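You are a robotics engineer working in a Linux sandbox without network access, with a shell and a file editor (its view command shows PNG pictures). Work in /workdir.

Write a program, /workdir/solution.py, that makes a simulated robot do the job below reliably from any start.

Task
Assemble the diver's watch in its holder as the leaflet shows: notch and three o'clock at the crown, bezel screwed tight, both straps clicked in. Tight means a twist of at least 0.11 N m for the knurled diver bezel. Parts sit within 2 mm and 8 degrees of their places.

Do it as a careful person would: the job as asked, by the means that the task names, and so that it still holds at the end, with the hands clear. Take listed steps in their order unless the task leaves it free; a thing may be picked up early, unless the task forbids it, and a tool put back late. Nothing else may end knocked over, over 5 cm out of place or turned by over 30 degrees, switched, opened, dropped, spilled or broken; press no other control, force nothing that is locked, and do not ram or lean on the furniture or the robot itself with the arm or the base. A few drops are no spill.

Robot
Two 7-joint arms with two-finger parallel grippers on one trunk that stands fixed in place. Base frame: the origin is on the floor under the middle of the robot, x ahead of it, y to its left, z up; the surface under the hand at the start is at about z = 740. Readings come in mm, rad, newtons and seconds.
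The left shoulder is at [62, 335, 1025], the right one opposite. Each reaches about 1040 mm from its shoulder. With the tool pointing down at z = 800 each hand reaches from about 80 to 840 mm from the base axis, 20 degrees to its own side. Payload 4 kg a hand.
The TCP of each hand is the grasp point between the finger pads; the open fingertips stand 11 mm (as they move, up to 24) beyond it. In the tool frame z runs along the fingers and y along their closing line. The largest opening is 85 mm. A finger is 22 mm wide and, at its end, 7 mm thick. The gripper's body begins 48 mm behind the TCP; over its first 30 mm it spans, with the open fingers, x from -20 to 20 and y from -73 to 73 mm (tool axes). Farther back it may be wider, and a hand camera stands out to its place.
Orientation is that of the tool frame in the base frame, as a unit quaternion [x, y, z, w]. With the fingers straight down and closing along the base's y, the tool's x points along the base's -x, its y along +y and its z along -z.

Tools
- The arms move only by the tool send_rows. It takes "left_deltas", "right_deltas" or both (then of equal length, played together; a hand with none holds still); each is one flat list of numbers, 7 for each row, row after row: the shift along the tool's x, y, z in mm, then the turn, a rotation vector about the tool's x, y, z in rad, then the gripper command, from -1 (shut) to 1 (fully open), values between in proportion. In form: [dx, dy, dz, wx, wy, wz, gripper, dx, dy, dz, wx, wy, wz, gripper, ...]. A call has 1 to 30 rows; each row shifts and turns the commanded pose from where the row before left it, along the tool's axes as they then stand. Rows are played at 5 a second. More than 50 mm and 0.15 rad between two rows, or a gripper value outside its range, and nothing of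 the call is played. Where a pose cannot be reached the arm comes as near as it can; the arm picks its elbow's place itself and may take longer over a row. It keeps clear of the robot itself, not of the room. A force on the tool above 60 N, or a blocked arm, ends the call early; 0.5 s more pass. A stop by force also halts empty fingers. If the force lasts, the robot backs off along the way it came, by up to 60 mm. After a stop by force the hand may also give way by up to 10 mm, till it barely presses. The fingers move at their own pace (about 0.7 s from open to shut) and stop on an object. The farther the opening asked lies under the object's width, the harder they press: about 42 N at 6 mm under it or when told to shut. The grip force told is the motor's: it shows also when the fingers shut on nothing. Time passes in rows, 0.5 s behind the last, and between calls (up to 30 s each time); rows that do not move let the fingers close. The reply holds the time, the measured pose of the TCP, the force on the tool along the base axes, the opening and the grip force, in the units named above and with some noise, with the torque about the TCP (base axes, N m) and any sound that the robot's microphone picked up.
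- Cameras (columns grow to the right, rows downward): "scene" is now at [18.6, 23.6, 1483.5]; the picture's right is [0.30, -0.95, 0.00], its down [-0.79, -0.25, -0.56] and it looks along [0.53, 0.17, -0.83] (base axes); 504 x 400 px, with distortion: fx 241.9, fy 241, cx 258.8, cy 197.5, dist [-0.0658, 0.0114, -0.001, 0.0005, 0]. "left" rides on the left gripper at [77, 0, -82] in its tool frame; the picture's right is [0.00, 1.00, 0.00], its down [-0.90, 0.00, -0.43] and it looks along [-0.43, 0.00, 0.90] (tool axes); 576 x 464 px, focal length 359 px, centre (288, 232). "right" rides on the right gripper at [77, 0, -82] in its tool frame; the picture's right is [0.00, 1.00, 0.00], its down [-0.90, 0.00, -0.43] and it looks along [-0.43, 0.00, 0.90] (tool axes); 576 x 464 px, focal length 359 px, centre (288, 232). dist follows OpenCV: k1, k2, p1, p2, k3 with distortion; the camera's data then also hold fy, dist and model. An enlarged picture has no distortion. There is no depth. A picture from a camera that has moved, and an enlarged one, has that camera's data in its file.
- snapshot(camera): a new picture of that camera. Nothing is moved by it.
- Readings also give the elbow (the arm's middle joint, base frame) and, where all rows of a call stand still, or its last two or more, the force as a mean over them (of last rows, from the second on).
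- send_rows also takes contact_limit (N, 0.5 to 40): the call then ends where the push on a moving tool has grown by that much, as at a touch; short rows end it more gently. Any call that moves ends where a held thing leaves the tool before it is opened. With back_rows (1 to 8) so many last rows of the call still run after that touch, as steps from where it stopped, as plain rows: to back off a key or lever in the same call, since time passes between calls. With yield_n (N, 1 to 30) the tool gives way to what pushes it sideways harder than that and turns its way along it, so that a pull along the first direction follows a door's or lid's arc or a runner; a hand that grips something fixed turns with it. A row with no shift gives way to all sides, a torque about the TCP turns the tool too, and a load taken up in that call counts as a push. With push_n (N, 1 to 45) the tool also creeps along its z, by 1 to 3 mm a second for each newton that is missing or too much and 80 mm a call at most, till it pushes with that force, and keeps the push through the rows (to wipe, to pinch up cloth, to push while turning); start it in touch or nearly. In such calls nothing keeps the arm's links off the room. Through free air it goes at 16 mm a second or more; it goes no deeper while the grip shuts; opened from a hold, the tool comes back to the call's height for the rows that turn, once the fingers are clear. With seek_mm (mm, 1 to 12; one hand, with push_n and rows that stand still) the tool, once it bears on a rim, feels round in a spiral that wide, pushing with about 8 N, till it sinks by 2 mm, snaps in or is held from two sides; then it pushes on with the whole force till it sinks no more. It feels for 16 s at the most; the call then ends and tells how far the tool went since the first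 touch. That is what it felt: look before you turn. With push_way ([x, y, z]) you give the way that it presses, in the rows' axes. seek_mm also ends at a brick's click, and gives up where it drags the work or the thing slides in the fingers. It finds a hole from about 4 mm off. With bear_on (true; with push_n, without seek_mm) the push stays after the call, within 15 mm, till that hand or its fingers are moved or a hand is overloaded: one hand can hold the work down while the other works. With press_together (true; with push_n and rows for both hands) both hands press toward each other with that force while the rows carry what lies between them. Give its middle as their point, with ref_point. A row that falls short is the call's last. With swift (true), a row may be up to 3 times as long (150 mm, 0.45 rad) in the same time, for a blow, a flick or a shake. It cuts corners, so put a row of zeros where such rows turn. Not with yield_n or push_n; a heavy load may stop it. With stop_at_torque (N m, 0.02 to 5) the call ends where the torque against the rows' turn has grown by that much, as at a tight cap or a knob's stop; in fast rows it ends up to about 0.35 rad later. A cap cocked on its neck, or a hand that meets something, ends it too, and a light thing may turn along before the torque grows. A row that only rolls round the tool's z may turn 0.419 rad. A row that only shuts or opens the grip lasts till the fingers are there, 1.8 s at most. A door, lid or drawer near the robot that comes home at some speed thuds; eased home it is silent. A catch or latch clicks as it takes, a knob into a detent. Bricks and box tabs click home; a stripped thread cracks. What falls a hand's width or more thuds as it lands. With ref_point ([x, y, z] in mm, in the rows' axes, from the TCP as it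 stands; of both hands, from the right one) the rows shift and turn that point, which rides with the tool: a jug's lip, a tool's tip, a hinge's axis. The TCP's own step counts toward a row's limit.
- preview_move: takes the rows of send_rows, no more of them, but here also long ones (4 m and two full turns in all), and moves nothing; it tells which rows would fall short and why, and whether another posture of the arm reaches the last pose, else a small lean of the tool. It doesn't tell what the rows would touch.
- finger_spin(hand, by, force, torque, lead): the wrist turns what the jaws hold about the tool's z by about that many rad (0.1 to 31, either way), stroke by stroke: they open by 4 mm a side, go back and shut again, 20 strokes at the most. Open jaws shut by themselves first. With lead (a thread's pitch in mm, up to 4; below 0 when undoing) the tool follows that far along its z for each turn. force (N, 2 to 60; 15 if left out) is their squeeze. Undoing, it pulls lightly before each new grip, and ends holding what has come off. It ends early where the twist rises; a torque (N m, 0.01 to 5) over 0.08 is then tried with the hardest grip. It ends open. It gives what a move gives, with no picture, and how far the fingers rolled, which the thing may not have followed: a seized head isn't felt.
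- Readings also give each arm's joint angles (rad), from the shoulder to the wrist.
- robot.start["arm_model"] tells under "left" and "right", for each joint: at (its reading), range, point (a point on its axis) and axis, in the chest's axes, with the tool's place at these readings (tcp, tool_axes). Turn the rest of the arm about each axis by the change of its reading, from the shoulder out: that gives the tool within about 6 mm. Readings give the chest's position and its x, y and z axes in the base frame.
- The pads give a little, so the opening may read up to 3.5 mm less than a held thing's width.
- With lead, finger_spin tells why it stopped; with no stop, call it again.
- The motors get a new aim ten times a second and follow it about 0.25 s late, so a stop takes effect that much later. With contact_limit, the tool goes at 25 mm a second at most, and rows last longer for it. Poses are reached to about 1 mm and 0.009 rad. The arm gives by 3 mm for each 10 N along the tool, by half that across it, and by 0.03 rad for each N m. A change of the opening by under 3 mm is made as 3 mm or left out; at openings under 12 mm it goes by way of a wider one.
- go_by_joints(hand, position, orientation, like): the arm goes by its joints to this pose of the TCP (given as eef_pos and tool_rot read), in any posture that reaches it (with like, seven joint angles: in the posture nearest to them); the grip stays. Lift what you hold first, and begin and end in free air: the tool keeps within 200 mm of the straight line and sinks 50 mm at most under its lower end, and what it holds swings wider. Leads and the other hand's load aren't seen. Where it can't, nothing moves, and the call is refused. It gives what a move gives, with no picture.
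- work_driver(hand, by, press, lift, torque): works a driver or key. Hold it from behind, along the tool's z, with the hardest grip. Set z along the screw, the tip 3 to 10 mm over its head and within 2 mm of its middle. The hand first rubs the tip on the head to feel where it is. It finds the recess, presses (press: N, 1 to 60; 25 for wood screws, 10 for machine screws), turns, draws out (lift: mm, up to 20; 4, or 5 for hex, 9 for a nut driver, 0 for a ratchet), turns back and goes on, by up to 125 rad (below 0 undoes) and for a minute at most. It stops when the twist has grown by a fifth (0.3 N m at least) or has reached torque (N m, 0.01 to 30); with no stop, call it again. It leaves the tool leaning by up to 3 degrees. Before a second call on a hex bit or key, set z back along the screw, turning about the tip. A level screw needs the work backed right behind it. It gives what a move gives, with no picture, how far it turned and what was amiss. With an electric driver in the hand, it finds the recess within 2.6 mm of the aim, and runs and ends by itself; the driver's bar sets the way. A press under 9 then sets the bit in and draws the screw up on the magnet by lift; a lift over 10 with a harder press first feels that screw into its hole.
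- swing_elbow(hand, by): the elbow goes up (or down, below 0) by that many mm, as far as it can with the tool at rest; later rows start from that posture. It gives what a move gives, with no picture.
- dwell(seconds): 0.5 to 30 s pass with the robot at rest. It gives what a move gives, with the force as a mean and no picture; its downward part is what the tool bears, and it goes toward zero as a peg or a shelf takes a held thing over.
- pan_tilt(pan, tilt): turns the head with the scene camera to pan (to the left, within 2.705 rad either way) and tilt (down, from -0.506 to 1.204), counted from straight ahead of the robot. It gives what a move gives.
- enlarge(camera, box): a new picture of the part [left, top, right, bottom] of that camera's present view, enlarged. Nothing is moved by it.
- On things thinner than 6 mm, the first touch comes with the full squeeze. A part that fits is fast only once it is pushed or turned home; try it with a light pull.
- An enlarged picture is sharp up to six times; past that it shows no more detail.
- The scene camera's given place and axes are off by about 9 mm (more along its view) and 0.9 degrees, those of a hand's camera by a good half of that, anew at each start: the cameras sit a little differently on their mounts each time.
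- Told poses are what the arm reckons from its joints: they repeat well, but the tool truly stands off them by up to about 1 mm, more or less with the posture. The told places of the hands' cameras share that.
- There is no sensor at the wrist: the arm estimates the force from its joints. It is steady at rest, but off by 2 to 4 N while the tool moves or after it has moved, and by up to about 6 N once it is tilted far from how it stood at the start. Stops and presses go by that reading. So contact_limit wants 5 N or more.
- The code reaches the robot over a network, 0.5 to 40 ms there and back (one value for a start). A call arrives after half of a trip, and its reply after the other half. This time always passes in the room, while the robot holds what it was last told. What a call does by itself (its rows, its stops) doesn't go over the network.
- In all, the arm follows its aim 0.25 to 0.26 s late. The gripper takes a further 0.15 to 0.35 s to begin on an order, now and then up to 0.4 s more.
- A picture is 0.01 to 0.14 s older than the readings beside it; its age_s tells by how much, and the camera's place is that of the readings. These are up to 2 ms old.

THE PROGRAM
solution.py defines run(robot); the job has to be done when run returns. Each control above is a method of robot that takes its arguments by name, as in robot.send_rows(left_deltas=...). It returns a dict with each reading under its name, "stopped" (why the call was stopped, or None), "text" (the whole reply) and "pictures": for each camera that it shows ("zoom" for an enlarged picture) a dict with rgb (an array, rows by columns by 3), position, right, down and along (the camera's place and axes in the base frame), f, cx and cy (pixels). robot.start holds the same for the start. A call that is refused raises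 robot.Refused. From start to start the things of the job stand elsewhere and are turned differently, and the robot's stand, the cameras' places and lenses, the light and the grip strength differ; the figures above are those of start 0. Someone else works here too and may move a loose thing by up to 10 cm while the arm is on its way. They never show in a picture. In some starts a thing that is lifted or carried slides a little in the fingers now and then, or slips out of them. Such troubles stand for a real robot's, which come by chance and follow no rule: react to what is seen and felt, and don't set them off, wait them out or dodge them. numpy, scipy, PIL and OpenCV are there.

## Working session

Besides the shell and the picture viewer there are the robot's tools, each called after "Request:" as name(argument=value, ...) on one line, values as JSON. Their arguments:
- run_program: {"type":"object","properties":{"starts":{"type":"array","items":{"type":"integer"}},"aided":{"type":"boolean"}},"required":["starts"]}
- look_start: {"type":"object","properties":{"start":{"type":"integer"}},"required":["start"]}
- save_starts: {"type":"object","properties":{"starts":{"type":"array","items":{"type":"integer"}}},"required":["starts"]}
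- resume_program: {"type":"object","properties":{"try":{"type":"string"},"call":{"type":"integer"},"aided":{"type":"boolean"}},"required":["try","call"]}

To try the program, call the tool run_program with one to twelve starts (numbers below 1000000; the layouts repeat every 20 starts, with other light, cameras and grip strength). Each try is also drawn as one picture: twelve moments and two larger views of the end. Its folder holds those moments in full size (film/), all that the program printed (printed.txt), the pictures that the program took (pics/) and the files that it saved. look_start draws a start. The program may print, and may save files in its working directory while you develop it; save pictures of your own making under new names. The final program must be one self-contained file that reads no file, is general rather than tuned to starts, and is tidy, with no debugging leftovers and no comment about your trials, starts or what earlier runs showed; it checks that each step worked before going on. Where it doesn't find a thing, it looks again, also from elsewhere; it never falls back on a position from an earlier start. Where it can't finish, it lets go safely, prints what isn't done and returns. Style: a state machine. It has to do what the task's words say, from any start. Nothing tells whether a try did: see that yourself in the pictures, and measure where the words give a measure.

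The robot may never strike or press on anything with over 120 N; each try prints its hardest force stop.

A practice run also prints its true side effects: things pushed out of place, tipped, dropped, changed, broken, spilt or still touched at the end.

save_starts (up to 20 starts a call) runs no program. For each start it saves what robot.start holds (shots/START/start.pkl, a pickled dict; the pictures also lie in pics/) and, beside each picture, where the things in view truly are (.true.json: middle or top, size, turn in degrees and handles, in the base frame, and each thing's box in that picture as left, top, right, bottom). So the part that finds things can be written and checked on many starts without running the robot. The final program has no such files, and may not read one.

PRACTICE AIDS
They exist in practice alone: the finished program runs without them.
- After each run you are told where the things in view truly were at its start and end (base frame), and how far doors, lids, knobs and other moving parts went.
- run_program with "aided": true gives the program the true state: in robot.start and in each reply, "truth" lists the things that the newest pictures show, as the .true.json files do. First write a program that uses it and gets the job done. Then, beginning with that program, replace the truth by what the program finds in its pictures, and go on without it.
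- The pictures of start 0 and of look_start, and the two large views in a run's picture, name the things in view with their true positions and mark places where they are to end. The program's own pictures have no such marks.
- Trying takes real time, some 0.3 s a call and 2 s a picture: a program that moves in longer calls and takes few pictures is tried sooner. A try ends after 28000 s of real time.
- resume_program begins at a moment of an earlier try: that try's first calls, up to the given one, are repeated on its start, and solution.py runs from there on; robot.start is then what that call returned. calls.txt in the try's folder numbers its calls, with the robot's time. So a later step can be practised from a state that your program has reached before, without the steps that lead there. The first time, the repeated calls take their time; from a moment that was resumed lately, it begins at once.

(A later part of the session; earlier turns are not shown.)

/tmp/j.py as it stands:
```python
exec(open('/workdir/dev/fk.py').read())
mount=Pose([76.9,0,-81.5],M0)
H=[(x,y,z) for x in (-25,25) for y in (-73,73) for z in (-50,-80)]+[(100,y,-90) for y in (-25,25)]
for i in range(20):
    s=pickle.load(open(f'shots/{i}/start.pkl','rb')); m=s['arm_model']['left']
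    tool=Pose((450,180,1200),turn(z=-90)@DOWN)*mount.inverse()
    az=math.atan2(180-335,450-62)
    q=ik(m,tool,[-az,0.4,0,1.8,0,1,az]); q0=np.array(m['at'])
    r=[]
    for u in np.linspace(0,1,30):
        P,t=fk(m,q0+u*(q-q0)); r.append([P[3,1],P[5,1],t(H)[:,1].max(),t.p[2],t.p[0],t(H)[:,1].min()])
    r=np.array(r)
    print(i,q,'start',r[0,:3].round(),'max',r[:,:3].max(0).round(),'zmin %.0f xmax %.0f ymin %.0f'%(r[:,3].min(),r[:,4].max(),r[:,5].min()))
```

Request:
run_program(starts=[200,201,202,203,204,205,206,207,208,209])

```text
start 200: the program ran to its end; ended at 874 s after 674 calls; force stops 0; side effects: none; picture: runs/066_start200/film.png
truly, at the start (base frame, mm): steel diver case middle [610.0, 238.0, 765.0], turned -101.0 degrees; notched casing ring middle [586.0, 318.0, 761.0], turned -101.0 degrees; blue dial movement middle [518.0, 255.0, 763.0], turned -101.0 degrees; stemmed diver crown middle [607.0, 64.0, 763.0], turned -99.0 degrees; orange dial ring middle [478.0, 338.0, 760.0], turned -101.0 degrees; thick diver crystal middle [430.0, 272.0, 761.0], turned -101.0 degrees; knurled diver bezel middle [595.0, -12.0, 763.0], turned -99.0 degrees; short diver strap middle [470.0, 81.0, 762.0], turned -99.0 degrees; long diver strap middle [456.0, 10.0, 761.0], turned -99.0 degrees; case parts board middle [530.0, 290.0, 750.0], turned -101.0 degrees; strap parts board middle [507.0, 38.0, 752.0], turned -99.0 degrees; clock battery middle [407.0, -227.0, 761.0], turned -90.0 degrees; rubber shaft washer middle [407.0, -305.0, 760.0], turned -90.0 degrees
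truly, at the end (base frame, mm): steel diver case middle [520.0, 156.0, 770.0], turned -90.0 degrees; notched casing ring middle [520.0, 156.0, 768.0], turned -91.0 degrees; blue dial movement middle [520.0, 156.0, 769.0], turned -91.0 degrees; stemmed diver crown middle [520.0, 136.0, 768.0], turned -90.0 degrees; orange dial ring middle [520.0, 156.0, 773.0], turned -91.0 degrees; thick diver crystal middle [520.0, 156.0, 775.0], turned -93.0 degrees; knurled diver bezel middle [520.0, 156.0, 775.0], turned -118.0 degrees; short diver strap middle [589.0, 157.0, 769.0], turned -88.0 degrees; long diver strap middle [439.0, 156.0, 768.0], turned -90.0 degrees; strap parts board middle [507.0, 38.0, 752.0], turned -99.0 degrees; case parts board middle [530.0, 290.0, 750.0], turned -101.0 degrees; knurled shaft nut middle [407.0, -415.0, 762.0], turned -90.0 degrees; brass shaft washer middle [407.0, -360.0, 760.0], turned -90.0 degrees; rubber shaft washer middle [407.0, -305.0, 760.0], turned -90.0 degrees; washer board middle [407.0, -315.0, 750.0], turned -90.0 degrees; clock battery middle [407.0, -227.0, 761.0], turned -90.0 degrees
The watch is assembled.

start 201: the program ran to its end; ended at 952 s after 730 calls; force stops 0; side effects: none; picture: runs/066_start201/film.png
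truly, at the start (base frame, mm): steel diver case middle [662.0, 267.0, 765.0], turned -86.0 degrees; notched casing ring middle [619.0, 338.0, 761.0], turned -86.0 degrees; blue dial movement middle [569.0, 261.0, 763.0], turned -86.0 degrees; stemmed diver crown middle [619.0, 17.0, 763.0], turned -86.0 degrees; orange dial ring middle [509.0, 331.0, 760.0], turned -86.0 degrees; thick diver crystal middle [480.0, 254.0, 761.0], turned -86.0 degrees; knurled diver bezel middle [624.0, -61.0, 763.0], turned -86.0 degrees; short diver strap middle [482.0, 2.0, 762.0], turned -86.0 degrees; long diver strap middle [484.0, -70.0, 761.0], turned -86.0 degrees; case parts board middle [572.0, 297.0, 750.0], turned -86.0 degrees; strap parts board middle [527.0, -31.0, 752.0], turned -86.0 degrees; clock battery middle [457.0, -227.0, 761.0], turned -90.0 degrees; rubber shaft washer middle [457.0, -305.0, 760.0], turned -90.0 degrees
truly, at the end (base frame, mm): steel diver case middle [570.0, 156.0, 770.0], turned -90.0 degrees; notched casing ring middle [570.0, 156.0, 768.0], turned -91.0 degrees; blue dial movement middle [570.0, 156.0, 769.0], turned -91.0 degrees; stemmed diver crown middle [570.0, 136.0, 768.0], turned -90.0 degrees; orange dial ring middle [570.0, 156.0, 773.0], turned -91.0 degrees; thick diver crystal middle [570.0, 156.0, 775.0], turned -92.0 degrees; knurled diver bezel middle [570.0, 156.0, 775.0], turned -107.0 degrees; short diver strap middle [639.0, 157.0, 769.0], turned -89.0 degrees; long diver strap middle [489.0, 155.0, 768.0], turned -89.0 degrees; case parts board middle [572.0, 297.0, 750.0], turned -86.0 degrees; strap parts board middle [527.0, -31.0, 752.0], turned -86.0 degrees; leaflet middle [846.0, 187.0, 873.0], turned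 -93.0 degrees; knurled shaft nut middle [457.0, -415.0, 762.0], turned -90.0 degrees; brass shaft washer middle [457.0, -360.0, 760.0], turned -90.0 degrees; rubber shaft washer middle [457.0, -305.0, 760.0], turned -90.0 degrees; washer board middle [457.0, -315.0, 750.0], turned -90.0 degrees
The watch is assembled.

start 202: the program ran to its end; ended at 829 s after 651 calls; force stops 0; side effects: none; picture: runs/066_start202/film.png
truly, at the start (base frame, mm): steel diver case middle [537.0, 247.0, 765.0], turned -93.0 degrees; notched casing ring middle [502.0, 323.0, 761.0], turned -93.0 degrees; blue dial movement middle [444.0, 251.0, 763.0], turned -93.0 degrees; stemmed diver crown middle [571.0, 79.0, 763.0], turned -74.0 degrees; orange dial ring middle [393.0, 328.0, 760.0], turned -93.0 degrees; knurled diver bezel middle [592.0, 4.0, 763.0], turned -74.0 degrees; short diver strap middle [440.0, 35.0, 762.0], turned -74.0 degrees; long diver strap middle [457.0, -35.0, 761.0], turned -74.0 degrees; strap parts board middle [491.0, 12.0, 752.0], turned -74.0 degrees; clock battery middle [407.0, -227.0, 761.0], turned -90.0 degrees; rubber shaft washer middle [407.0, -305.0, 760.0], turned -90.0 degrees; case parts board middle [451.0, 287.0, 750.0], turned -93.0 degrees; washer board middle [407.0, -315.0, 750.0], turned -90.0 degrees; blue dial pan middle [570.0, -330.0, 760.0], turned -90.0 degrees; dial rest middle [570.0, -330.0, 746.0], turned -90.0 degrees; brass shaft washer middle [407.0, -360.0, 760.0], turned -90.0 degrees
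truly, at the end (base frame, mm): steel diver case middle [520.0, 156.0, 770.0], turned -90.0 degrees; notched casing ring middle [520.0, 156.0, 768.0], turned -91.0 degrees; blue dial movement middle [520.0, 156.0, 769.0], turned -89.0 degrees; stemmed diver crown middle [520.0, 136.0, 768.0], turned -90.0 degrees; orange dial ring middle [520.0, 156.0, 773.0], turned -91.0 degrees; thick diver crystal middle [520.0, 156.0, 775.0], turned -100.0 degrees; knurled diver bezel middle [520.0, 156.0, 775.0], turned -120.0 degrees; short diver strap middle [589.0, 157.0, 769.0], turned -89.0 degrees; long diver strap middle [438.0, 157.0, 768.0], turned -91.0 degrees; case parts board middle [451.0, 287.0, 750.0], turned -93.0 degrees; strap parts board middle [491.0, 12.0, 752.0], turned -74.0 degrees; knurled shaft nut middle [407.0, -415.0, 762.0], turned -90.0 degrees; brass shaft washer middle [407.0, -360.0, 760.0], turned -90.0 degrees; rubber shaft washer middle [407.0, -305.0, 760.0], turned -90.0 degrees; washer board middle [407.0, -315.0, 750.0], turned -90.0 degrees; blue dial pan middle [570.0, -330.0, 760.0], turned -90.0 degrees
The watch is assembled.

start 203: the program ran to its end; ended at 920 s after 731 calls; force stops 0; side effects: none; picture: runs/066_start203/film.png
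truly, at the start (base frame, mm): steel diver case middle [619.0, 285.0, 765.0], turned -96.0 degrees; notched casing ring middle [588.0, 363.0, 761.0], turned -96.0 degrees; blue dial movement middle [526.0, 294.0, 763.0], turned -96.0 degrees; stemmed diver crown middle [608.0, 33.0, 763.0], turned -101.0 degrees; orange dial ring middle [479.0, 374.0, 760.0], turned -96.0 degrees; thick diver crystal middle [436.0, 303.0, 761.0], turned -96.0 degrees; knurled diver bezel middle [592.0, -43.0, 763.0], turned -101.0 degrees; short diver strap middle [472.0, 54.0, 762.0], turned -101.0 degrees; long diver strap middle [455.0, -16.0, 761.0], turned -101.0 degrees; strap parts board middle [506.0, 10.0, 752.0], turned -101.0 degrees; clock battery middle [407.0, -227.0, 761.0], turned -90.0 degrees; case parts board middle [535.0, 330.0, 750.0], turned -96.0 degrees; rubber shaft washer middle [407.0, -305.0, 760.0], turned -90.0 degrees; washer board middle [407.0, -315.0, 750.0], turned -90.0 degrees; brass shaft washer middle [407.0, -360.0, 760.0], turned -90.0 degrees
truly, at the end (base frame, mm): steel diver case middle [520.0, 156.0, 770.0], turned -90.0 degrees; notched casing ring middle [520.0, 156.0, 768.0], turned -91.0 degrees; blue dial movement middle [520.0, 156.0, 769.0], turned -94.0 degrees; stemmed diver crown middle [520.0, 136.0, 768.0], turned -89.0 degrees; orange dial ring middle [519.0, 156.0, 773.0], turned -91.0 degrees; thick diver crystal middle [520.0, 156.0, 775.0], turned -88.0 degrees; knurled diver bezel middle [520.0, 156.0, 775.0], turned -124.0 degrees; short diver strap middle [589.0, 156.0, 769.0], turned -90.0 degrees; long diver strap middle [438.0, 157.0, 768.0], turned -91.0 degrees; strap parts board middle [506.0, 10.0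, 752.0], turned -101.0 degrees; case parts board middle [535.0, 330.0, 750.0], turned -96.0 degrees; knurled shaft nut middle [407.0, -415.0, 762.0], turned -90.0 degrees; brass shaft washer middle [407.0, -360.0, 760.0], turned -90.0 degrees; rubber shaft washer middle [407.0, -305.0, 760.0], turned -90.0 degrees; washer board middle [407.0, -315.0, 750.0], turned -90.0 degrees; clock battery middle [407.0, -227.0, 761.0], turned -90.0 degrees
The watch is assembled.

start 204: the program ran to its end; ended at 810 s after 609 calls; force stops 0; side effects: none; picture: runs/066_start204/film.png
truly, at the start (base frame, mm): steel diver case middle [665.0, 353.0, 765.0], turned -78.0 degrees; notched casing ring middle [612.0, 417.0, 761.0], turned -78.0 degrees; blue dial movement middle [574.0, 333.0, 763.0], turned -78.0 degrees; stemmed diver crown middle [626.0, 78.0, 763.0], turned -71.0 degrees; orange dial ring middle [504.0, 394.0, 760.0], turned -78.0 degrees; thick diver crystal middle [486.0, 314.0, 761.0], turned -78.0 degrees; knurled diver bezel middle [652.0, 5.0, 763.0], turned -71.0 degrees; short diver strap middle [498.0, 28.0, 762.0], turned -71.0 degrees; long diver strap middle [520.0, -41.0, 761.0], turned -71.0 degrees; clock battery middle [457.0, -177.0, 761.0], turned -90.0 degrees; case parts board middle [571.0, 370.0, 750.0], turned -78.0 degrees; strap parts board middle [550.0, 8.0, 752.0], turned -71.0 degrees; rubber shaft washer middle [457.0, -255.0, 760.0], turned -90.0 degrees; washer board middle [457.0, -265.0, 750.0], turned -90.0 degrees; brass shaft washer middle [457.0, -310.0, 760.0], turned -90.0 degrees; knurled shaft nut middle [457.0, -365.0, 762.0], turned -90.0 degrees
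truly, at the end (base frame, mm): steel diver case middle [570.0, 206.0, 770.0], turned -90.0 degrees; notched casing ring middle [570.0, 206.0, 768.0], turned -90.0 degrees; blue dial movement middle [570.0, 206.0, 769.0], turned -92.0 degrees; stemmed diver crown middle [570.0, 186.0, 768.0], turned -89.0 degrees; orange dial ring middle [570.0, 206.0, 773.0], turned -92.0 degrees; thick diver crystal middle [570.0, 206.0, 775.0], turned -91.0 degrees; knurled diver bezel middle [570.0, 206.0, 775.0], turned -117.0 degrees; short diver strap middle [639.0, 207.0, 769.0], turned -89.0 degrees; long diver strap middle [489.0, 207.0, 768.0], turned -91.0 degrees; case parts board middle [571.0, 370.0, 750.0], turned -78.0 degrees; strap parts board middle [550.0, 8.0, 752.0], turned -71.0 degrees; knurled shaft nut middle [457.0, -365.0, 762.0], turned -90.0 degrees; brass shaft washer middle [457.0, -310.0, 760.0], turned -90.0 degrees; rubber shaft washer middle [457.0, -255.0, 760.0], turned -90.0 degrees; washer board middle [457.0, -265.0, 750.0], turned -90.0 degrees; clock battery middle [457.0, -177.0, 761.0], turned -90.0 degrees
The watch is assembled.

start 205: the program ran to its end; ended at 293 s after 182 calls; force stops 0; side effects: none; picture: runs/066_start205/film.png
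truly, at the start (base frame, mm): steel diver case middle [626.0, 300.0, 765.0], turned -85.0 degrees; notched casing ring middle [582.0, 370.0, 761.0], turned -85.0 degrees; blue dial movement middle [534.0, 291.0, 763.0], turned -85.0 degrees; stemmed diver crown middle [594.0, 49.0, 763.0], turned -90.0 degrees; orange dial ring middle [472.0, 360.0, 760.0], turned -85.0 degrees; thick diver crystal middle [444.0, 283.0, 761.0], turned -85.0 degrees; knurled diver bezel middle [595.0, -28.0, 763.0], turned -90.0 degrees; short diver strap middle [457.0, 44.0, 762.0], turned -90.0 degrees; long diver strap middle [455.0, -28.0, 761.0], turned -90.0 degrees; clock battery middle [407.0, -177.0, 761.0], turned -90.0 degrees; strap parts board middle [499.0, 8.0, 752.0], turned -90.0 degrees; rubber shaft washer middle [407.0, -255.0, 760.0], turned -90.0 degrees; washer board middle [407.0, -265.0, 750.0], turned -90.0 degrees; blue dial pan middle [570.0, -280.0, 760.0], turned -90.0 degrees; brass shaft washer middle [407.0, -310.0, 760.0], turned -90.0 degrees; dial rest middle [570.0, -280.0, 746.0], turned -90.0 degrees
truly, at the end (base frame, mm): steel diver case middle [521.0, 205.0, 770.0], turned -89.0 degrees; notched casing ring middle [521.0, 206.0, 768.0], turned -86.0 degrees; blue dial movement middle [534.0, 291.0, 763.0], turned -85.0 degrees; stemmed diver crown middle [594.0, 49.0, 763.0], turned -90.0 degrees; orange dial ring middle [472.0, 360.0, 760.0], turned -85.0 degrees; thick diver crystal middle [444.0, 283.0, 761.0], turned -85.0 degrees; knurled diver bezel middle [595.0, -28.0, 763.0], turned -90.0 degrees; short diver strap middle [457.0, 44.0, 762.0], turned -90.0 degrees; long diver strap middle [455.0, -28.0, 761.0], turned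 -90.0 degrees; case parts board middle [535.0, 327.0, 750.0], turned -85.0 degrees; knurled shaft nut middle [407.0, -365.0, 762.0], turned -90.0 degrees; brass shaft washer middle [407.0, -310.0, 760.0], turned -90.0 degrees; rubber shaft washer middle [407.0, -255.0, 760.0], turned -90.0 degrees; washer board middle [407.0, -265.0, 750.0], turned -90.0 degrees; wooden clock case middle [579.0, -465.0, 751.0], turned -90.0 degrees; blue dial pan middle [570.0, -280.0, 760.0], turned -90.0 degrees
SET_DOWN, casing ring: stopped in row 3 (left hand): the held thing left the tool; the commanded pose is now the measured one
The casing ring is nowhere to be seen.
Not done: casing ring, movement, crown, dial ring, crystal, bezel, short strap, long strap

start 206: the program ran to its end; ended at 726 s after 520 calls; force stops 0; side effects: none; picture: runs/066_start206/film.png
truly, at the start (base frame, mm): steel diver case middle [552.0, 254.0, 765.0], turned -87.0 degrees; notched casing ring middle [510.0, 326.0, 761.0], turned -87.0 degrees; blue dial movement middle [459.0, 249.0, 763.0], turned -87.0 degrees; stemmed diver crown middle [563.0, 69.0, 763.0], turned -72.0 degrees; orange dial ring middle [400.0, 320.0, 760.0], turned -87.0 degrees; thick diver crystal middle [369.0, 244.0, 761.0], turned -87.0 degrees; knurled diver bezel middle [587.0, -5.0, 763.0], turned -72.0 degrees; short diver strap middle [434.0, 21.0, 762.0], turned -72.0 degrees; long diver strap middle [454.0, -48.0, 761.0], turned -72.0 degrees; case parts board middle [462.0, 285.0, 750.0], turned -87.0 degrees; strap parts board middle [486.0, 0.0, 752.0], turned -72.0 degrees; clock battery middle [407.0, -227.0, 761.0], turned -90.0 degrees; rubber shaft washer middle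 [407.0, -305.0, 760.0], turned -90.0 degrees; washer board middle [407.0, -315.0, 750.0], turned -90.0 degrees; brass shaft washer middle [407.0, -360.0, 760.0], turned -90.0 degrees
truly, at the end (base frame, mm): steel diver case middle [520.0, 156.0, 770.0], turned -90.0 degrees; notched casing ring middle [520.0, 156.0, 768.0], turned -91.0 degrees; blue dial movement middle [520.0, 156.0, 769.0], turned -91.0 degrees; stemmed diver crown middle [520.0, 136.0, 768.0], turned -89.0 degrees; orange dial ring middle [520.0, 156.0, 773.0], turned -91.0 degrees; thick diver crystal middle [520.0, 156.0, 775.0], turned -89.0 degrees; knurled diver bezel middle [520.0, 156.0, 775.0], turned -122.0 degrees; short diver strap middle [589.0, 156.0, 769.0], turned -90.0 degrees; long diver strap middle [439.0, 157.0, 768.0], turned -91.0 degrees; case parts board middle [462.0, 285.0, 750.0], turned -87.0 degrees; strap parts board middle [486.0, 0.0, 752.0], turned -72.0 degrees; knurled shaft nut middle [407.0, -415.0, 762.0], turned -90.0 degrees; brass shaft washer middle [407.0, -360.0, 760.0], turned -90.0 degrees; rubber shaft washer middle [407.0, -305.0, 760.0], turned -90.0 degrees; washer board middle [407.0, -315.0, 750.0], turned -90.0 degrees; clock battery middle [407.0, -227.0, 761.0], turned -90.0 degrees
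The watch is assembled.

start 207: the program ran to its end; ended at 822 s after 619 calls; force stops 0; side effects: none; picture: runs/066_start207/film.png
truly, at the start (base frame, mm): steel diver case middle [613.0, 391.0, 765.0], turned -81.0 degrees; notched casing ring middle [564.0, 458.0, 761.0], turned -81.0 degrees; blue dial movement middle [521.0, 376.0, 763.0], turned -81.0 degrees; stemmed diver crown middle [622.0, 189.0, 763.0], turned -72.0 degrees; orange dial ring middle [455.0, 441.0, 760.0], turned -81.0 degrees; thick diver crystal middle [432.0, 362.0, 761.0], turned -81.0 degrees; knurled diver bezel middle [646.0, 116.0, 763.0], turned -72.0 degrees; short diver strap middle [493.0, 141.0, 762.0], turned -72.0 degrees; long diver strap middle [513.0, 72.0, 761.0], turned -72.0 degrees; wooden clock case middle [579.0, -415.0, 751.0], turned -90.0 degrees; knurled shaft nut middle [407.0, -315.0, 762.0], turned -90.0 degrees; brass shaft washer middle [407.0, -260.0, 760.0], turned -90.0 degrees; leaflet middle [814.0, -415.0, 873.0], turned -90.0 degrees; blue dial pan middle [570.0, -230.0, 760.0], turned -90.0 degrees; case parts board middle [520.0, 412.0, 750.0], turned -81.0 degrees; dial rest middle [570.0, -230.0, 746.0], turned -90.0 degrees
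truly, at the end (base frame, mm): steel diver case middle [520.0, 256.0, 770.0], turned -90.0 degrees; notched casing ring middle [520.0, 256.0, 768.0], turned -90.0 degrees; blue dial movement middle [520.0, 256.0, 769.0], turned -89.0 degrees; stemmed diver crown middle [520.0, 237.0, 768.0], turned -90.0 degrees; orange dial ring middle [520.0, 256.0, 773.0], turned -91.0 degrees; thick diver crystal middle [520.0, 256.0, 775.0], turned -92.0 degrees; knurled diver bezel middle [520.0, 256.0, 775.0], turned -125.0 degrees; short diver strap middle [589.0, 256.0, 769.0], turned -91.0 degrees; long diver strap middle [438.0, 255.0, 768.0], turned -89.0 degrees; strap parts board middle [544.0, 120.0, 752.0], turned -72.0 degrees; case parts board middle [520.0, 412.0, 750.0], turned -81.0 degrees; wooden clock case middle [579.0, -415.0, 751.0], turned -90.0 degrees; knurled shaft nut middle [407.0, -315.0, 762.0], turned -90.0 degrees; brass shaft washer middle [407.0, -260.0, 760.0], turned -90.0 degrees; blue dial pan middle [570.0, -230.0, 760.0], turned -90.0 degrees; dial rest middle [570.0, -230.0, 746.0], turned -90.0 degrees
The watch is assembled.

start 208: the program ran to its end; ended at 809 s after 598 calls; force stops 0; side effects: none; picture: runs/066_start208/film.png
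truly, at the start (base frame, mm): steel diver case middle [664.0, 270.0, 765.0], turned -90.0 degrees; notched casing ring middle [627.0, 344.0, 761.0], turned -90.0 degrees; blue dial movement middle [571.0, 270.0, 763.0], turned -90.0 degrees; stemmed diver crown middle [694.0, -19.0, 763.0], turned -113.0 degrees; orange dial ring middle [517.0, 344.0, 760.0], turned -90.0 degrees; thick diver crystal middle [481.0, 270.0, 761.0], turned -90.0 degrees; knurled diver bezel middle [663.0, -90.0, 763.0], turned -113.0 degrees; short diver strap middle [565.0, 31.0, 762.0], turned -113.0 degrees; long diver strap middle [534.0, -34.0, 761.0], turned -113.0 degrees; case parts board middle [576.0, 306.0, 750.0], turned -90.0 degrees; clock battery middle [507.0, -227.0, 761.0], turned -90.0 degrees; strap parts board middle [590.0, -19.0, 752.0], turned -113.0 degrees; rubber shaft washer middle [507.0, -305.0, 760.0], turned -90.0 degrees
truly, at the end (base frame, mm): steel diver case middle [620.0, 156.0, 770.0], turned -90.0 degrees; notched casing ring middle [620.0, 156.0, 768.0], turned -88.0 degrees; blue dial movement middle [620.0, 156.0, 769.0], turned -90.0 degrees; stemmed diver crown middle [620.0, 137.0, 768.0], turned -89.0 degrees; orange dial ring middle [620.0, 156.0, 773.0], turned -91.0 degrees; thick diver crystal middle [620.0, 156.0, 775.0], turned -90.0 degrees; knurled diver bezel middle [620.0, 156.0, 775.0], turned 162.0 degrees; short diver strap middle [689.0, 157.0, 769.0], turned -89.0 degrees; long diver strap middle [538.0, 156.0, 768.0], turned -90.0 degrees; case parts board middle [576.0, 306.0, 750.0], turned -90.0 degrees; strap parts board middle [590.0, -19.0, 752.0], turned -113.0 degrees; knurled shaft nut middle [507.0,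 -415.0, 762.0], turned -90.0 degrees; brass shaft washer middle [507.0, -360.0, 760.0], turned -90.0 degrees; rubber shaft washer middle [507.0, -305.0, 760.0], turned -90.0 degrees; washer board middle [507.0, -315.0, 750.0], turned -90.0 degrees; leaflet middle [942.0, 45.0, 873.0], turned -89.0 degrees
The watch is assembled.

start 209: the program ran to its end; ended at 893 s after 639 calls; force stops 0; side effects: none; picture: runs/066_start209/film.png
truly, at the start (base frame, mm): steel diver case middle [500.0, 236.0, 765.0], turned -120.0 degrees; notched casing ring middle [504.0, 319.0, 761.0], turned -120.0 degrees; blue dial movement middle [420.0, 283.0, 763.0], turned -120.0 degrees; stemmed diver crown middle [543.0, 83.0, 763.0], turned -81.0 degrees; orange dial ring middle [409.0, 374.0, 760.0], turned -120.0 degrees; thick diver crystal middle [342.0, 328.0, 761.0], turned -120.0 degrees; knurled diver bezel middle [555.0, 7.0, 763.0], turned -81.0 degrees; short diver strap middle [408.0, 56.0, 762.0], turned -81.0 degrees; long diver strap middle [416.0, -15.0, 761.0], turned -81.0 degrees; strap parts board middle [455.0, 27.0, 752.0], turned -81.0 degrees; case parts board middle [442.0, 312.0, 750.0], turned -120.0 degrees; clock battery middle [307.0, -227.0, 761.0], turned -90.0 degrees; leaflet middle [730.0, 239.0, 873.0], turned -85.0 degrees
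truly, at the end (base frame, mm): steel diver case middle [420.0, 156.0, 770.0], turned -90.0 degrees; notched casing ring middle [420.0, 156.0, 768.0], turned -90.0 degrees; blue dial movement middle [420.0, 157.0, 769.0], turned -90.0 degrees; stemmed diver crown middle [420.0, 136.0, 768.0], turned -90.0 degrees; orange dial ring middle [421.0, 156.0, 773.0], turned -108.0 degrees; thick diver crystal middle [420.0, 157.0, 775.0], turned -86.0 degrees; knurled diver bezel middle [420.0, 156.0, 775.0], turned -121.0 degrees; short diver strap middle [489.0, 156.0, 769.0], turned -90.0 degrees; long diver strap middle [339.0, 155.0, 768.0], turned -89.0 degrees; strap parts board middle [455.0, 27.0, 752.0], turned -81.0 degrees; case parts board middle [442.0, 312.0, 750.0], turned -120.0 degrees; knurled shaft nut middle [307.0, -415.0, 762.0], turned -90.0 degrees; brass shaft washer middle [307.0, -360.0, 760.0], turned -90.0 degrees; rubber shaft washer middle [307.0, -305.0, 760.0], turned -90.0 degrees; blue dial pan middle [470.0, -330.0, 760.0], turned -90.0 degrees; washer board middle [307.0, -315.0, 750.0], turned -90.0 degrees
PICK, crystal: the fingers did not get hold of it
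The watch is assembled.
```

```bash
cd /workdir; grep -n "" runs/066_start205/log.txt | sed -n '/SET_DOWN casing/,$p' | cut -c1-200 | head -90; cat dev/vw.py dev/last.py dev/ch.py
```

```text
61:SET_DOWN casing ring  call 102 t 152 cpu 35 w 37.5/17.0 
62:    fit casing ring [22] [-0.63  0.54 22.13] yaw 1.1 tilt 0.1 met 0.57 moved [-0.12 -0.05 -0.03] [ 0.05 -0.53 -0.43]
63:    fit casing ring [22] [-0.47  0.56 22.37] yaw 1.2 tilt 0.2 met 0.58 moved [ 0.04 -0.06 -0.27] [ 0.1  -0.27 -0.56]
64:      ! 110 send_rows ['stopped in row 3 (left hand): the held thing left the tool; the commanded pose is now the measured one']
65:    land 3 [ 0.09 -0.47  0.31] yaw -0.14 F [ 1.2 -1.   0. ]
66:  TROUBLE Trouble('stopped in row 3 (left hand): the held thing left the tool; the commanded pose is now the measured one')
67:RECOVER casing ring  call 110 t 161 cpu 35 w 33.3/0.1 
68:FIND casing ring  call 116 t 174 cpu 35 w 85.1/0.0 
69:    stray None
70:    survey casing ring [(448.0, -14.0, 0)]
71:    survey casing ring []
72:    survey casing ring []
73:    survey casing ring []
74:    survey casing ring []
75:GIVE_UP casing ring  call 180 t 289 cpu 103 w 85.1/0.1 
76:LEAVE casing ring  call 181 t 291 cpu 103 w 85.1/0.1 
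# list close FIND views of a step: vw.py RUN STEP
exec(open('/workdir/dev/t.py').read())
r,step=sys.argv[1],int(sys.argv[2]); name=list(NAMES)[step]; out=[]
for f in sorted(glob.glob(f'/workdir/runs/{r}/v*.pkl')):
    i=int(f[-7:-4]); v=lv(r,i); t=v.d['truth'].get(name)
    if v.d['step']==step and v.tool.p[2]<900 and t and math.dist(t[0][:2],v.tool.p[:2])<45: out.append((i,v.d['state'],np.round(v.tool.p[:2]).tolist(),t[0],t[2]))
for o in out[:int(sys.argv[3]) if len(sys.argv)>3 else 8]: print(*o)
# last.py RUN... : the last close view before the last DRAG/SET_ASIDE, with the relief
exec(open('/workdir/dev/j.py').read())
ims=[]
for run in sys.argv[1:]:
    S=snaps(run); d=[s for s in S if s['state'] in ('DRAG','SET_ASIDE','PICK')][-1]; j=job(d)
    fs=sorted(glob.glob(f'/workdir/runs/{run}*/v*.pkl')); 
    vs=[v for v in (lv(run,int(f[-7:-4])) for f in fs[-6:]) if v.d['state']=='FIND']
    v=vs[-1]; ims.append(cv2.resize(draw(v,[(j.step.thing,j.part)],1,run[-3:]),(480,387)))
    r=relief_im(j,[(outline(j.step.thing.solids,j.part,UP*1e4,1.5)[0],(255,255,255))],2,(120,150))
    ims.append(cv2.resize(r,(480,387)))
    print(run,j.step.thing.name,ps(j.holder.inverse()*j.part))
sheet(ims,4)
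exec(open('/workdir/dev/j.py').read())
import re
ims=[]
for run in sys.argv[1:]:
    S=snaps(run); first=[s for s in S if s['state']=='FIND'][0]
    homes={BY[k]:[PP(p) for p in v[:1]] for k,v in first['places'].items()}
    for f in sorted(glob.glob(f'/workdir/runs/{run}*/changed*.png')):
        i=int(re.search(r'changed(\d+)',f).group(1))
        after=[lv(run,k) for k in range(i,i+6)]; cam=after[0].camera
        for v in after: v.camera=cam
        before=[lv(run,k,cam) for k in range(1,7)]
        d=after[0].d; n=d['step']; case=PP(d['case']); holder=PP(d['holder'])
        gone=[(s.thing,p) for s in STEPS[:n+1] for p in homes[s.thing]]+[(s.thing,case*Pose(s.seat)) for s in STEPS[:n]]
        ch,stray=changes(before,after,[450,180,holder.p[2]],gone)
        b=cv2.GaussianBlur(ch,(0,0),5)
        print(run,i,STEPS[n].thing.name,'%.2f'%b.max(),None if stray is None else stray[:2],flush=True)
```

```bash
cd /workdir; cat src/c_vision.py
```

```text
# ---------------------------------------------------------------- vision

SIGHT_STEPS = np.r_[0.25, 0.6, 1, 1.5, 2, 3, 4, 5, 6.5, 8:20:2, 20:72:4]
SURVEY_SPAN = 370


def ramp(values, low, high):
    return np.clip((values - low) / (high - low), 0, 1)


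def structure(image, blur):
    """The squared colour gradient at each pixel: xx, xy and yy."""
    image = cv2.GaussianBlur(image, (0, 0), blur)
    gx, gy = (cv2.Sobel(image, cv2.CV_32F, dx, 1 - dx, scale=0.125) for dx in (1, 0))
    return np.dstack([(gx * gx).sum(2), (gx * gy).sum(2), (gy * gy).sum(2)])


class Camera:
    """Where the camera sits on the hand, and the gain that brings its colours to a standard light."""

    def __init__(self, mount):
        self.mount = mount
        self.gain = np.ones(3, np.float32)


class View:
    """A picture, with the pose and the opening of the hand that took it."""

    def __init__(self, camera, picture, tool, width):
        self.camera, self.tool, self.width = camera, tool, width
        self.raw, self.f = picture["rgb"], picture["f"]
        self.centre = np.array([picture["cx"], picture["cy"]]) - 0.5

    @property
    def rgb(self):
        return self.raw * self.camera.gain

    @cached_property
    def structure(self):
        return structure(self.rgb, 1.1)

    @property
    def eye(self):
        return self.tool * self.camera.mount

    def project(self, points, eye=None):
        q = (eye or self.eye).local(points)
        return self.centre + self.f * q[..., :2] / q[..., 2:]

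    def shows(self, points, blockers):
        """Which points are in the picture, hidden by neither the fingers nor a (thing, pose)."""
        pixels = self.project(points)
        shown = ((pixels > 2) & (pixels < np.array(self.raw.shape[1::-1]) - 3)).all(1)
        return shown & in_sight(points, self.eye.p, [(fingers(self.width), self.tool)]
                                + [(thing.solids, pose) for thing, pose in blockers if not thing.clear])

    def edges(self, thing, pose, gap, others=()):
        points, tangents = outline(thing.solids + thing.key, pose, self.eye.p, gap)
        shown = self.shows(points, [(thing, pose), *others])
        shown &= in_sight(points, self.eye.p, [(thing.solids, pose)]) if thing.clear else True
        return points[shown], tangents[shown]


def outline(solids, pose, eye, gap):
    points, tangents = zip(*(solid.edges(pose.local(eye), gap) for solid in solids))
    return pose(np.vstack(points)), np.vstack(tangents) @ pose.R.T


def in_sight(points, eye, bodies):
    rays = points[:, None] + unit(eye - points)[:, None] * SIGHT_STEPS[:, None]
    free = np.ones(len(points), bool)
    for solids, pose in bodies:
        local = pose.local(rays)
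        for solid in solids:
            free &= ~solid.contains(local).any(1)
    return free


class Plan:
    """Views from one place, redrawn on a level plane as maps of edges and colours."""

    def __init__(self, views, middle, span, pixel):
        self.eye, self.middle, self.pixel = views[0].eye.p, np.array(middle, float), pixel
        self.size = int(2 * span / pixel)
        corner = self.middle - np.array([1, 1, 0]) * (self.size - 1) * pixel / 2
        image = np.zeros((self.size, self.size, 3), np.float32)
        seen = np.zeros((self.size, self.size), np.uint8)
        square = np.float32([[0, 0], [1, 0], [1, 1], [0, 1]]) * 20 + self.size / 2
        for view in views:
            pixels = view.project(corner + np.c_[square * pixel, np.zeros(4)])
            warp = cv2.getPerspectiveTransform(np.float32(pixels), square)
            shrink = np.linalg.norm(pixels[1] - pixels[0]) / 20
            smooth = cv2.GaussianBlur(view.rgb, (0, 0), 0.4 * shrink)
            inside = cv2.warpPerspective(np.ones(smooth.shape[:2], np.uint8), warp, seen.shape, flags=cv2.INTER_NEAREST)
            drawn = cv2.warpPerspective(smooth, warp, seen.shape, borderMode=cv2.BORDER_REPLICATE)
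            image[inside > 0] = drawn[inside > 0]
            seen |= inside
        seen = cv2.erode(seen, np.ones((5, 5), np.uint8))
        xx, xy, yy = cv2.split(structure(image, 0.7))
        image = cv2.GaussianBlur(image, (0, 0), 0.7)
        self.image, self.seen = image, seen > 0
        r, g, b = cv2.split(image)
        brightest, dimmest = image.max(2), image.min(2)
        self.maps = {
            "edge": np.dstack([xx - yy, 2 * xy]) * (seen / (xx + yy + 30))[..., None],
            "blue": ramp((b - np.maximum(r, g)) / (b + 10), 0.1, 0.28),
            "orange": ramp((r - g) / (r + 10), 0.28, 0.4),
            "pale": ramp(dimmest / (brightest + 1), 0.55, 0.75) * ramp(dimmest, 70, 120)}

    def match(self, thing, attitudes, cell, view=None):
        """For each attitude, a thing's score at each cell. With a view, it is drawn as that view sees it."""
        cells = round(self.size * self.pixel / cell)
        cell = self.size * self.pixel / cells
        maps = {name: cv2.GaussianBlur(cv2.resize(self.maps[name], (cells, cells), interpolation=cv2.INTER_AREA), (0, 0), 0.6)
                for name in ["edge"] + [tint[0] for tint in thing.tints]}
        tints = [(colour, [faces(solids, max(0.8, cell * 0.7)) for solids in areas]) for colour, *areas in thing.tints]

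        def spots(points):
            return (on_level(self.eye, points, self.middle[2]) if view else points)[:, :2] - self.middle[:2]

        def correlate(name, points, weights):
            xy = spots(points) / cell
            half = int(np.abs(xy).max()) + 2
            kernel = splat(xy + half, weights, 2 * half + 1)
            padded = cv2.copyMakeBorder(maps[name], half, half, half, half, cv2.BORDER_CONSTANT)
            return cv2.matchTemplate(padded, kernel, cv2.TM_CCORR)

        for attitude in attitudes:
            pose = Pose(self.middle, attitude) * Pose(-UP * thing.top)
            if view:
                points, tangents = view.edges(thing, pose, cell)
            else:
                points, tangents = outline(thing.solids, pose, self.middle + UP * 1e4, cell)
                upper = points[:, 2] > self.middle[2] - 6
                points, tangents = points[upper], tangents[upper]
            if len(points) < 10:
                yield np.zeros((cells, cells))
                continue
            along = spots(points + tangents) - spots(points)
            angle = 2 * np.arctan2(along[:, 1], along[:, 0])
            score = np.maximum(correlate("edge", points, -np.c_[np.cos(angle), np.sin(angle)] / len(points)), 0)
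            for colour, areas in tints:
                areas = [pose(area)[view.shows(pose(area), [])] if view else pose(area) for area in areas]
                weights = np.concatenate([np.full(len(area), sign / (len(area) + 1)) for area, sign in zip(areas, (1, -1))])
                score *= ramp(correlate(colour, np.vstack(areas), weights[:, None]), -0.1, 1) if len(areas[0]) else 0.5
            yield score

    def cells(self, scores):
        """The places of a map's cells."""
        along = ((np.arange(len(scores)) + 0.5) / len(scores) - 0.5) * self.size * self.pixel
        return self.middle + np.dstack([*np.meshgrid(along, along), np.zeros_like(scores)])


def splat(xy, weights, size):
    """Spread weights at fractional positions over a square image."""
    image = np.zeros((size, size, weights.shape[1]), np.float32)
    low = np.floor(xy).astype(int)
    for step in ((0, 0), (0, 1), (1, 0), (1, 1)):
        share = (1 - np.abs(xy - low - step)).prod(1, keepdims=True)
        np.add.at(image, (low[:, 1] + step[1], low[:, 0] + step[0]), weights * share)
    return image


ACROSS = np.arange(-3.0, 3.01, 0.08)


def edge_profiles(view, pose, points, tangents):
    """Edges found across each model edge: how sure, at what offset, and how the offset goes with the pose."""
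    pixels = view.project(points)
    normals = unit((view.project(points + 0.1 * tangents) - pixels)[:, ::-1] * [1, -1])
    scale = view.f / view.eye.local(points)[:, 2]
    spots = np.float32(pixels[:, None] + (normals * scale[:, None])[:, None] * ACROSS[:, None])
    xx, xy, yy = cv2.split(cv2.remap(view.structure, spots, None, cv2.INTER_LINEAR))
    nx, ny = normals[:, :1], normals[:, 1:]
    energy = np.maximum(xx * nx * nx + 2 * xy * nx * ny + yy * ny * ny, 0)
    strength = gaussian_filter1d(np.sqrt(energy), 0.8, axis=1)
    before, after = np.roll(strength, 1, 1), np.roll(strength, -1, 1)
    peaks = (strength > before) & (strength >= after)
    peaks[:, [0, -1]] = False
    sure = peaks * (energy / (xx + yy + 1e-3)) ** 4 * energy / (energy + 16)
    offsets = ACROSS + 0.04 * peaks * (after - before) / np.maximum(2 * strength - before - after, 1e-6)
    local = pose.local(points)
    slopes = np.stack([((view.project(pose.changed(step)(local)) - pixels) * normals).sum(1) / scale / 0.01
                       for step in np.eye(6) * 0.01], axis=1)
    return sure, offsets, slopes


def fit(views, thing, pose, doubt, others=(), about=None):
    """Lay a thing's edges on those in the views. Returns its pose and the share of edges that were met.

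    doubt says how far the given pose may be shifted and turned, in its own frame or in that of about.
    """
    doubt, start, moved, met = np.array(doubt, float), about or pose, np.zeros(6), 0.0
    frame, within = start, start.inverse() * pose
    for tries, stray in ((3000, 0.8), (300, 0.25), (1, 0.1)):
        found = [(view, *view.edges(thing, frame * within, 0.7, others)) for view in views]
        found = [edge_profiles(view, frame, points, tangents) for view, points, tangents in found if len(points)]
        if sum(len(sure) for sure, _, _ in found) < 12:
            return pose, 0.0
        sure, offsets, slopes = (np.vstack(each) for each in zip(*found))
        slopes = slopes * doubt
        spread = np.linalg.cholesky(np.linalg.inv(np.eye(6) + slopes.T @ slopes / len(slopes) / stray ** 2))
        guesses = np.random.default_rng(0).normal(size=(tries, 6)) @ spread.T
        guesses[0] = 0
        soft = np.minimum(gaussian_filter1d(sure, 4, axis=1, mode="constant") * 10, 1)
        index = np.clip(np.rint((guesses @ slopes.T - ACROSS[0]) / 0.08).astype(int), 0, len(ACROSS) - 1)
        order = np.argsort(-soft[np.arange(len(sure)), index].sum(1))
        results = [settle(sure, offsets, slopes, guess, moved) for guess in [guesses[0], *guesses[order[:min(tries - 1, 10)]]]]
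        met, step = max(results, key=lambda result: result[0] - 0.002 * ((result[1] + moved) ** 2).sum())
        moved = moved + step
        frame = start.changed(moved * doubt)
    return frame * within, met


def settle(sure, offsets, slopes, step, moved):
    """Draw a guess towards the nearest edges, looking ever more narrowly."""
    for width in (0.4, 0.3, 0.3, 0.2, 0.2, 0.15, 0.15, 0.15):
        pull = sure * np.exp(-0.5 * ((offsets - (slopes @ step)[:, None]) / width) ** 2)
        total = pull.sum(1) + 1e-9
        weight = np.minimum(total, 1) / (3 * width) ** 2
        aim = (pull * offsets).sum(1) / total
        step = np.linalg.solve(slopes.T * weight @ slopes + np.eye(6), slopes.T @ (weight * aim) - moved)
    return pull.max(1).mean(), step


def fit_level(views, thing, pose, others):
    """Fit a thing that lies flat at a known height."""
    pose, met = fit(views, thing, pose.level(), thing.doubt(1, 1e-3, 1e-3, 2.5), others)
    return pose.level(), met


def find_near(views, thing, seat, way, others):
    """Fit a thing at its seat, unless it fits clearly better on its way there."""
    pose, met = fit(views, thing, seat, thing.doubt(0.6, 0.4, 1, 3), others)
    off, off_met = max((fit(views, thing, seat * Pose(np.multiply(way, by)), thing.doubt(1.5, 2, 6, 4), others)
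                        for by in (1, 5, 9)), key=lambda result: result[1])
    return (off, off_met) if off_met > 1.25 * met else (pose, met)


def search(view, thing, top, span, attitudes, lookalikes=()):
    """For each attitude, where the middle of a thing's top matches best within span mm of a point, and the score."""
    plan = Plan([view], top, span + thing.reach + 8, 0.3)
    for scores in plan.match(thing, attitudes, max(0.45, thing.reach / 70), view):
        cells = plan.cells(scores)
        scores[np.linalg.norm(cells - top, axis=2) > span] = 0
        for point in lookalikes:
            scores[np.linalg.norm(cells - on_level(plan.eye, point, top[2]), axis=2) < thing.reach] = 0
        yield cells.reshape(-1, 3)[scores.argmax()], scores.max()


def on_level(eye, points, z):
    """Where the lines of sight to points meet a height."""
    return eye + (points - eye) * (z - eye[2]) / (points[..., 2:] - eye[2])


def balance(view, holder):
    """Set the camera's gain so that the holder's pale rails show as a light grey."""
    points = holder(faces(RAILS, 2))
    columns, rows = np.rint(view.project(points[view.shows(points, [])])).astype(int).T
    view.camera.gain = np.float32(190 / np.median(view.raw[rows, columns], axis=0))


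def crossing(eyes, points):
    """Where the lines of sight from eyes to points meet, and by how much they miss."""
    across = [np.eye(3) - np.outer(d, d) for d in unit(np.array(points) - eyes)]
    point = np.linalg.solve(sum(across), sum(a @ eye for a, eye in zip(across, eyes)))
    return point, sum(np.linalg.norm(a @ (point - eye)) for a, eye in zip(across, eyes))


def locate(views, thing, guess, span, heights, leans, others):
    """Search the views at each height and lean, then fit the thing where the best lines of sight meet."""
    yaws = guess.yaw + (np.zeros(1) if thing.round or thing.key else np.arange(-15, 16, 3))
    body = replace(thing, solids=[s for s in thing.solids if isinstance(s, Tube)], key=[], round=True) if thing.key else thing
    attitudes = [turn(z=yaw) @ turn(*lean) for yaw in yaws for lean in leans]
    lookalikes = [pose([0, 0, other.top]) for other, pose in others if thing.clear and other is DIAL_RING]
    eyes, starts = [view.eye.p for view in views], []
    for z in heights:
        searches = [search(view, body, [*guess.p[:2], z + thing.top], span, attitudes, lookalikes) for view in views]
        for attitude, *found in zip(attitudes, *searches):
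            tops, scores = zip(*found)
            top, miss = crossing(eyes, tops)
            if min(scores) > 0.3 * thing.plain and miss < 3 and abs(top[2] - thing.top - z) < 8:
                starts.append((-sum(scores), len(starts), Pose(top, attitude) * Pose(-UP * thing.top)))
    doubt = body.doubt(1, 1.5, 3 if len(leans) == 1 else 6, 3)
    fits = [fit(views, body, pose, doubt, others) for _, _, pose in sorted(starts)[:min(len(leans), 4)]]
    pose, met = max(fits, key=lambda result: result[1], default=(guess, 0.0))
    if thing.key and met:
        pose, share = turned_to_key(views, thing, pose)
        return fit(views, thing, pose, thing.doubt(0.5, 0.5, 2, 3), others) if share > 0.15 else (pose, 0.0)
    return pose, met


def turned_to_key(views, thing, pose):
    """A round thing's pose, turned so that its key lies on the one in the views, and the share of it that does."""
    yaws, scores = np.arange(-180, 180, 1.0), 0
    turns = Rotation.from_euler("z", yaws[:, None], degrees=True).as_matrix()
    for mark in thing.key + thing.blank:
        weight = 1 if mark in thing.key else -0.5
        points, tangents = (np.einsum("yij,nj->yni", turns, vectors).reshape(-1, 3) for vectors in mark.edges(UP, 0.6))
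        for view in views:
            sure, offsets, _ = edge_profiles(view, pose, pose(points), tangents @ pose.R.T)
            scores += weight * (sure * np.exp(-0.5 * (offsets / 0.25) ** 2)).max(1).reshape(len(yaws), -1).sum(1)
    count = len(views) * len(outline(thing.key, pose, views[0].eye.p, 0.6)[0])
    return pose.changed([0, 0, 0, 0, 0, yaws[np.argmax(scores)]]), scores.max() / count


def hole_is_ahead(view, case):
    """Seen from its +x side, a case shows the crown's hole either in its near outer wall or its far inner one."""
    along, z = np.meshgrid(np.arange(-8, 8.01, 0.1), np.arange(3.3, 5.6, 0.1))
    marked = []
    for radius, half in ((23.4, 2.6), (-19.45, 1.6)):
        wall = np.dstack([radius * np.cos(along / radius), radius * np.sin(along / radius), z])
        patch = cv2.remap(view.rgb, np.float32(view.project(case(wall))), None, cv2.INTER_LINEAR)
        rough = np.abs(gaussian_filter1d(patch, 2.5, axis=1, order=2)).mean((0, 2)) + 0.03
        marked.append(rough[np.abs(along[0]) < half].mean() / rough[np.abs(along[0]) > half + 1].mean())
    return marked[0] > marked[1]


def changes(before, after, middle, expected):
    """A map of where wide views from one outlook differ, bar at each expected (thing, pose), and where they do most."""
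    for old, new in zip(before, after):       # each picture has its own exposure
        new.raw = new.raw * np.float32(np.median((old.raw + 1.0) / (new.raw + 1.0), axis=(0, 1)))
    old, new = (Plan(views, middle, SURVEY_SPAN, 0.8) for views in (before, after))
    was, now, near = np.log(old.image + 15), np.log(new.image + 15), np.ones((3, 3))
    changed = ramp(np.maximum(now - cv2.dilate(was, near), cv2.erode(was, near) - now).max(2), 0.06, 0.2)
    corner, counts = new.cells(changed)[0, 0], np.uint8(old.seen & new.seen)
    bodies = [(thing.solids, pose, 0.4 * min(thing.covers)) for thing, pose in expected]
    for solids, pose, shadow in bodies + [([finger], after[0].tool, 10) for finger in fingers(after[0].width)]:
        points = outline(solids, pose, new.eye, 2)[0]
        spots = on_level(new.eye, points[points[:, 2] < new.eye[2] - 20], middle[2]) - corner
        hull = cv2.convexHull(np.int32(spots[:, :2] / new.pixel + 0.5))
        cv2.polylines(cv2.fillConvexPoly(counts, hull, 0), [hull], True, 0, int(2 * shadow / new.pixel))
    changed *= cv2.erode(counts, np.ones((7, 7)))
    blots = cv2.GaussianBlur(changed, (0, 0), 5)
    return changed, new.cells(blots).reshape(-1, 3)[blots.argmax()] if blots.max() > 0.15 else None


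def survey(views, things, middle, taken, bounds=(-np.inf, np.inf), changed=None):
    """Likely places of each thing in wide views, best first. taken lists (thing, pose) that are known."""
    plan, taken, places = Plan(views, middle, SURVEY_SPAN, 0.45), list(taken), {}
    for thing in things:
        count = 1 if thing.round else 48 if thing.reach < 20 else 90
        scores, yaws, all_yaws = np.float32(-1), 0, np.arange(count) * 360 / count
        for yaw, score in zip(all_yaws, plan.match(thing, [turn(z=yaw) for yaw in all_yaws], max(0.8, thing.reach / 28))):
            scores, yaws = np.maximum(scores, score), np.where(score > scores, yaw, yaws)
        cells = plan.cells(scores)
        for other, pose in taken:
            local = np.abs(pose.level().local(cells))
            (x, y), rounded = other.covers, other.round
            scores[np.hypot(local[..., 0], local[..., 1]) < x if rounded else (local[..., 0] < x) & (local[..., 1] < y)] = 0
        if changed is not None:               # a thing that has fallen may not look like itself
            fresh = cv2.resize(changed, scores.shape, interpolation=cv2.INTER_AREA)
            fresh = cv2.GaussianBlur(fresh, (0, 0), 0.35 * thing.reach * len(scores) / SURVEY_SPAN)
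            scores += 1.5 * thing.plain * fresh / max(fresh.max(), 0.04)
        scores[((cells[..., :2] < bounds[0]) | (cells[..., :2] > bounds[1])).any(2)] = 0
        places[thing] = []
        while len(places[thing]) < 3 and scores.max() > 0.5 * thing.plain:
            best = np.unravel_index(scores.argmax(), scores.shape)
            pose = Pose(cells[best] - UP * thing.top, turn(z=yaws[best]))
            if not places[thing] and scores.max() > thing.plain:
                taken.append((thing, pose))
            places[thing].append(pose)
            scores[np.linalg.norm(cells - cells[best], axis=2) < 1.4 * thing.reach] = 0
    return places


def board_under(places, board, z):
    """The pose of a board that brings the most stands under their parts, or None."""
    pairs = [(complex(*at), complex(*pose.p[:2])) for thing, (at, _) in board.items() for pose in places[thing][:1]]
    best, most = None, 1
    for (a, p), (b, q) in itertools.combinations(pairs, 2):
        spin = np.exp(1j * np.angle((q - p) / (b - a)))
        origin = (p + q - spin * (a + b)) / 2
        agree = sum(math.exp(-abs(origin + spin * at - seen) / 8) for at, seen in pairs)
        if agree > most:
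            best, most = Pose([origin.real, origin.imag, z], turn(z=np.angle(spin, deg=True))), agree
    return best


def calibrate(camera, told, holder, sightings):
    """The camera's mount and the holder's pose that explain best where the holder showed in each view.

    Level views cannot tell the holder's height from the camera's, so the holder keeps its height.
    """
    marks = np.array([(*at, 5) for at in PINS] + [(*at, -16) for at in SCREWS])
    doubt = np.array([6, 6, 6, 0.6, 0.6, 0.6, 30, 30, 0, 0, 0, 10])

    def misses(x):
        mount, points = told.changed((x * doubt)[:6]), holder.changed((x * doubt)[6:])(marks)
        return np.concatenate([(view.project(points, view.tool * mount) - view.project(seen(marks), eye)).ravel()
                               * eye.local(points)[:, 2].repeat(2) / view.f / 0.15
                               for view, eye, seen in sightings] + [x])

    best = least_squares(misses, np.zeros(12), bounds=(-4, 4), loss="soft_l1")
    camera.mount = told.changed((best.x * doubt)[:6])
    return holder.changed((best.x * doubt)[6:]), 0.15 * np.abs(best.fun[:-12]).mean()
```

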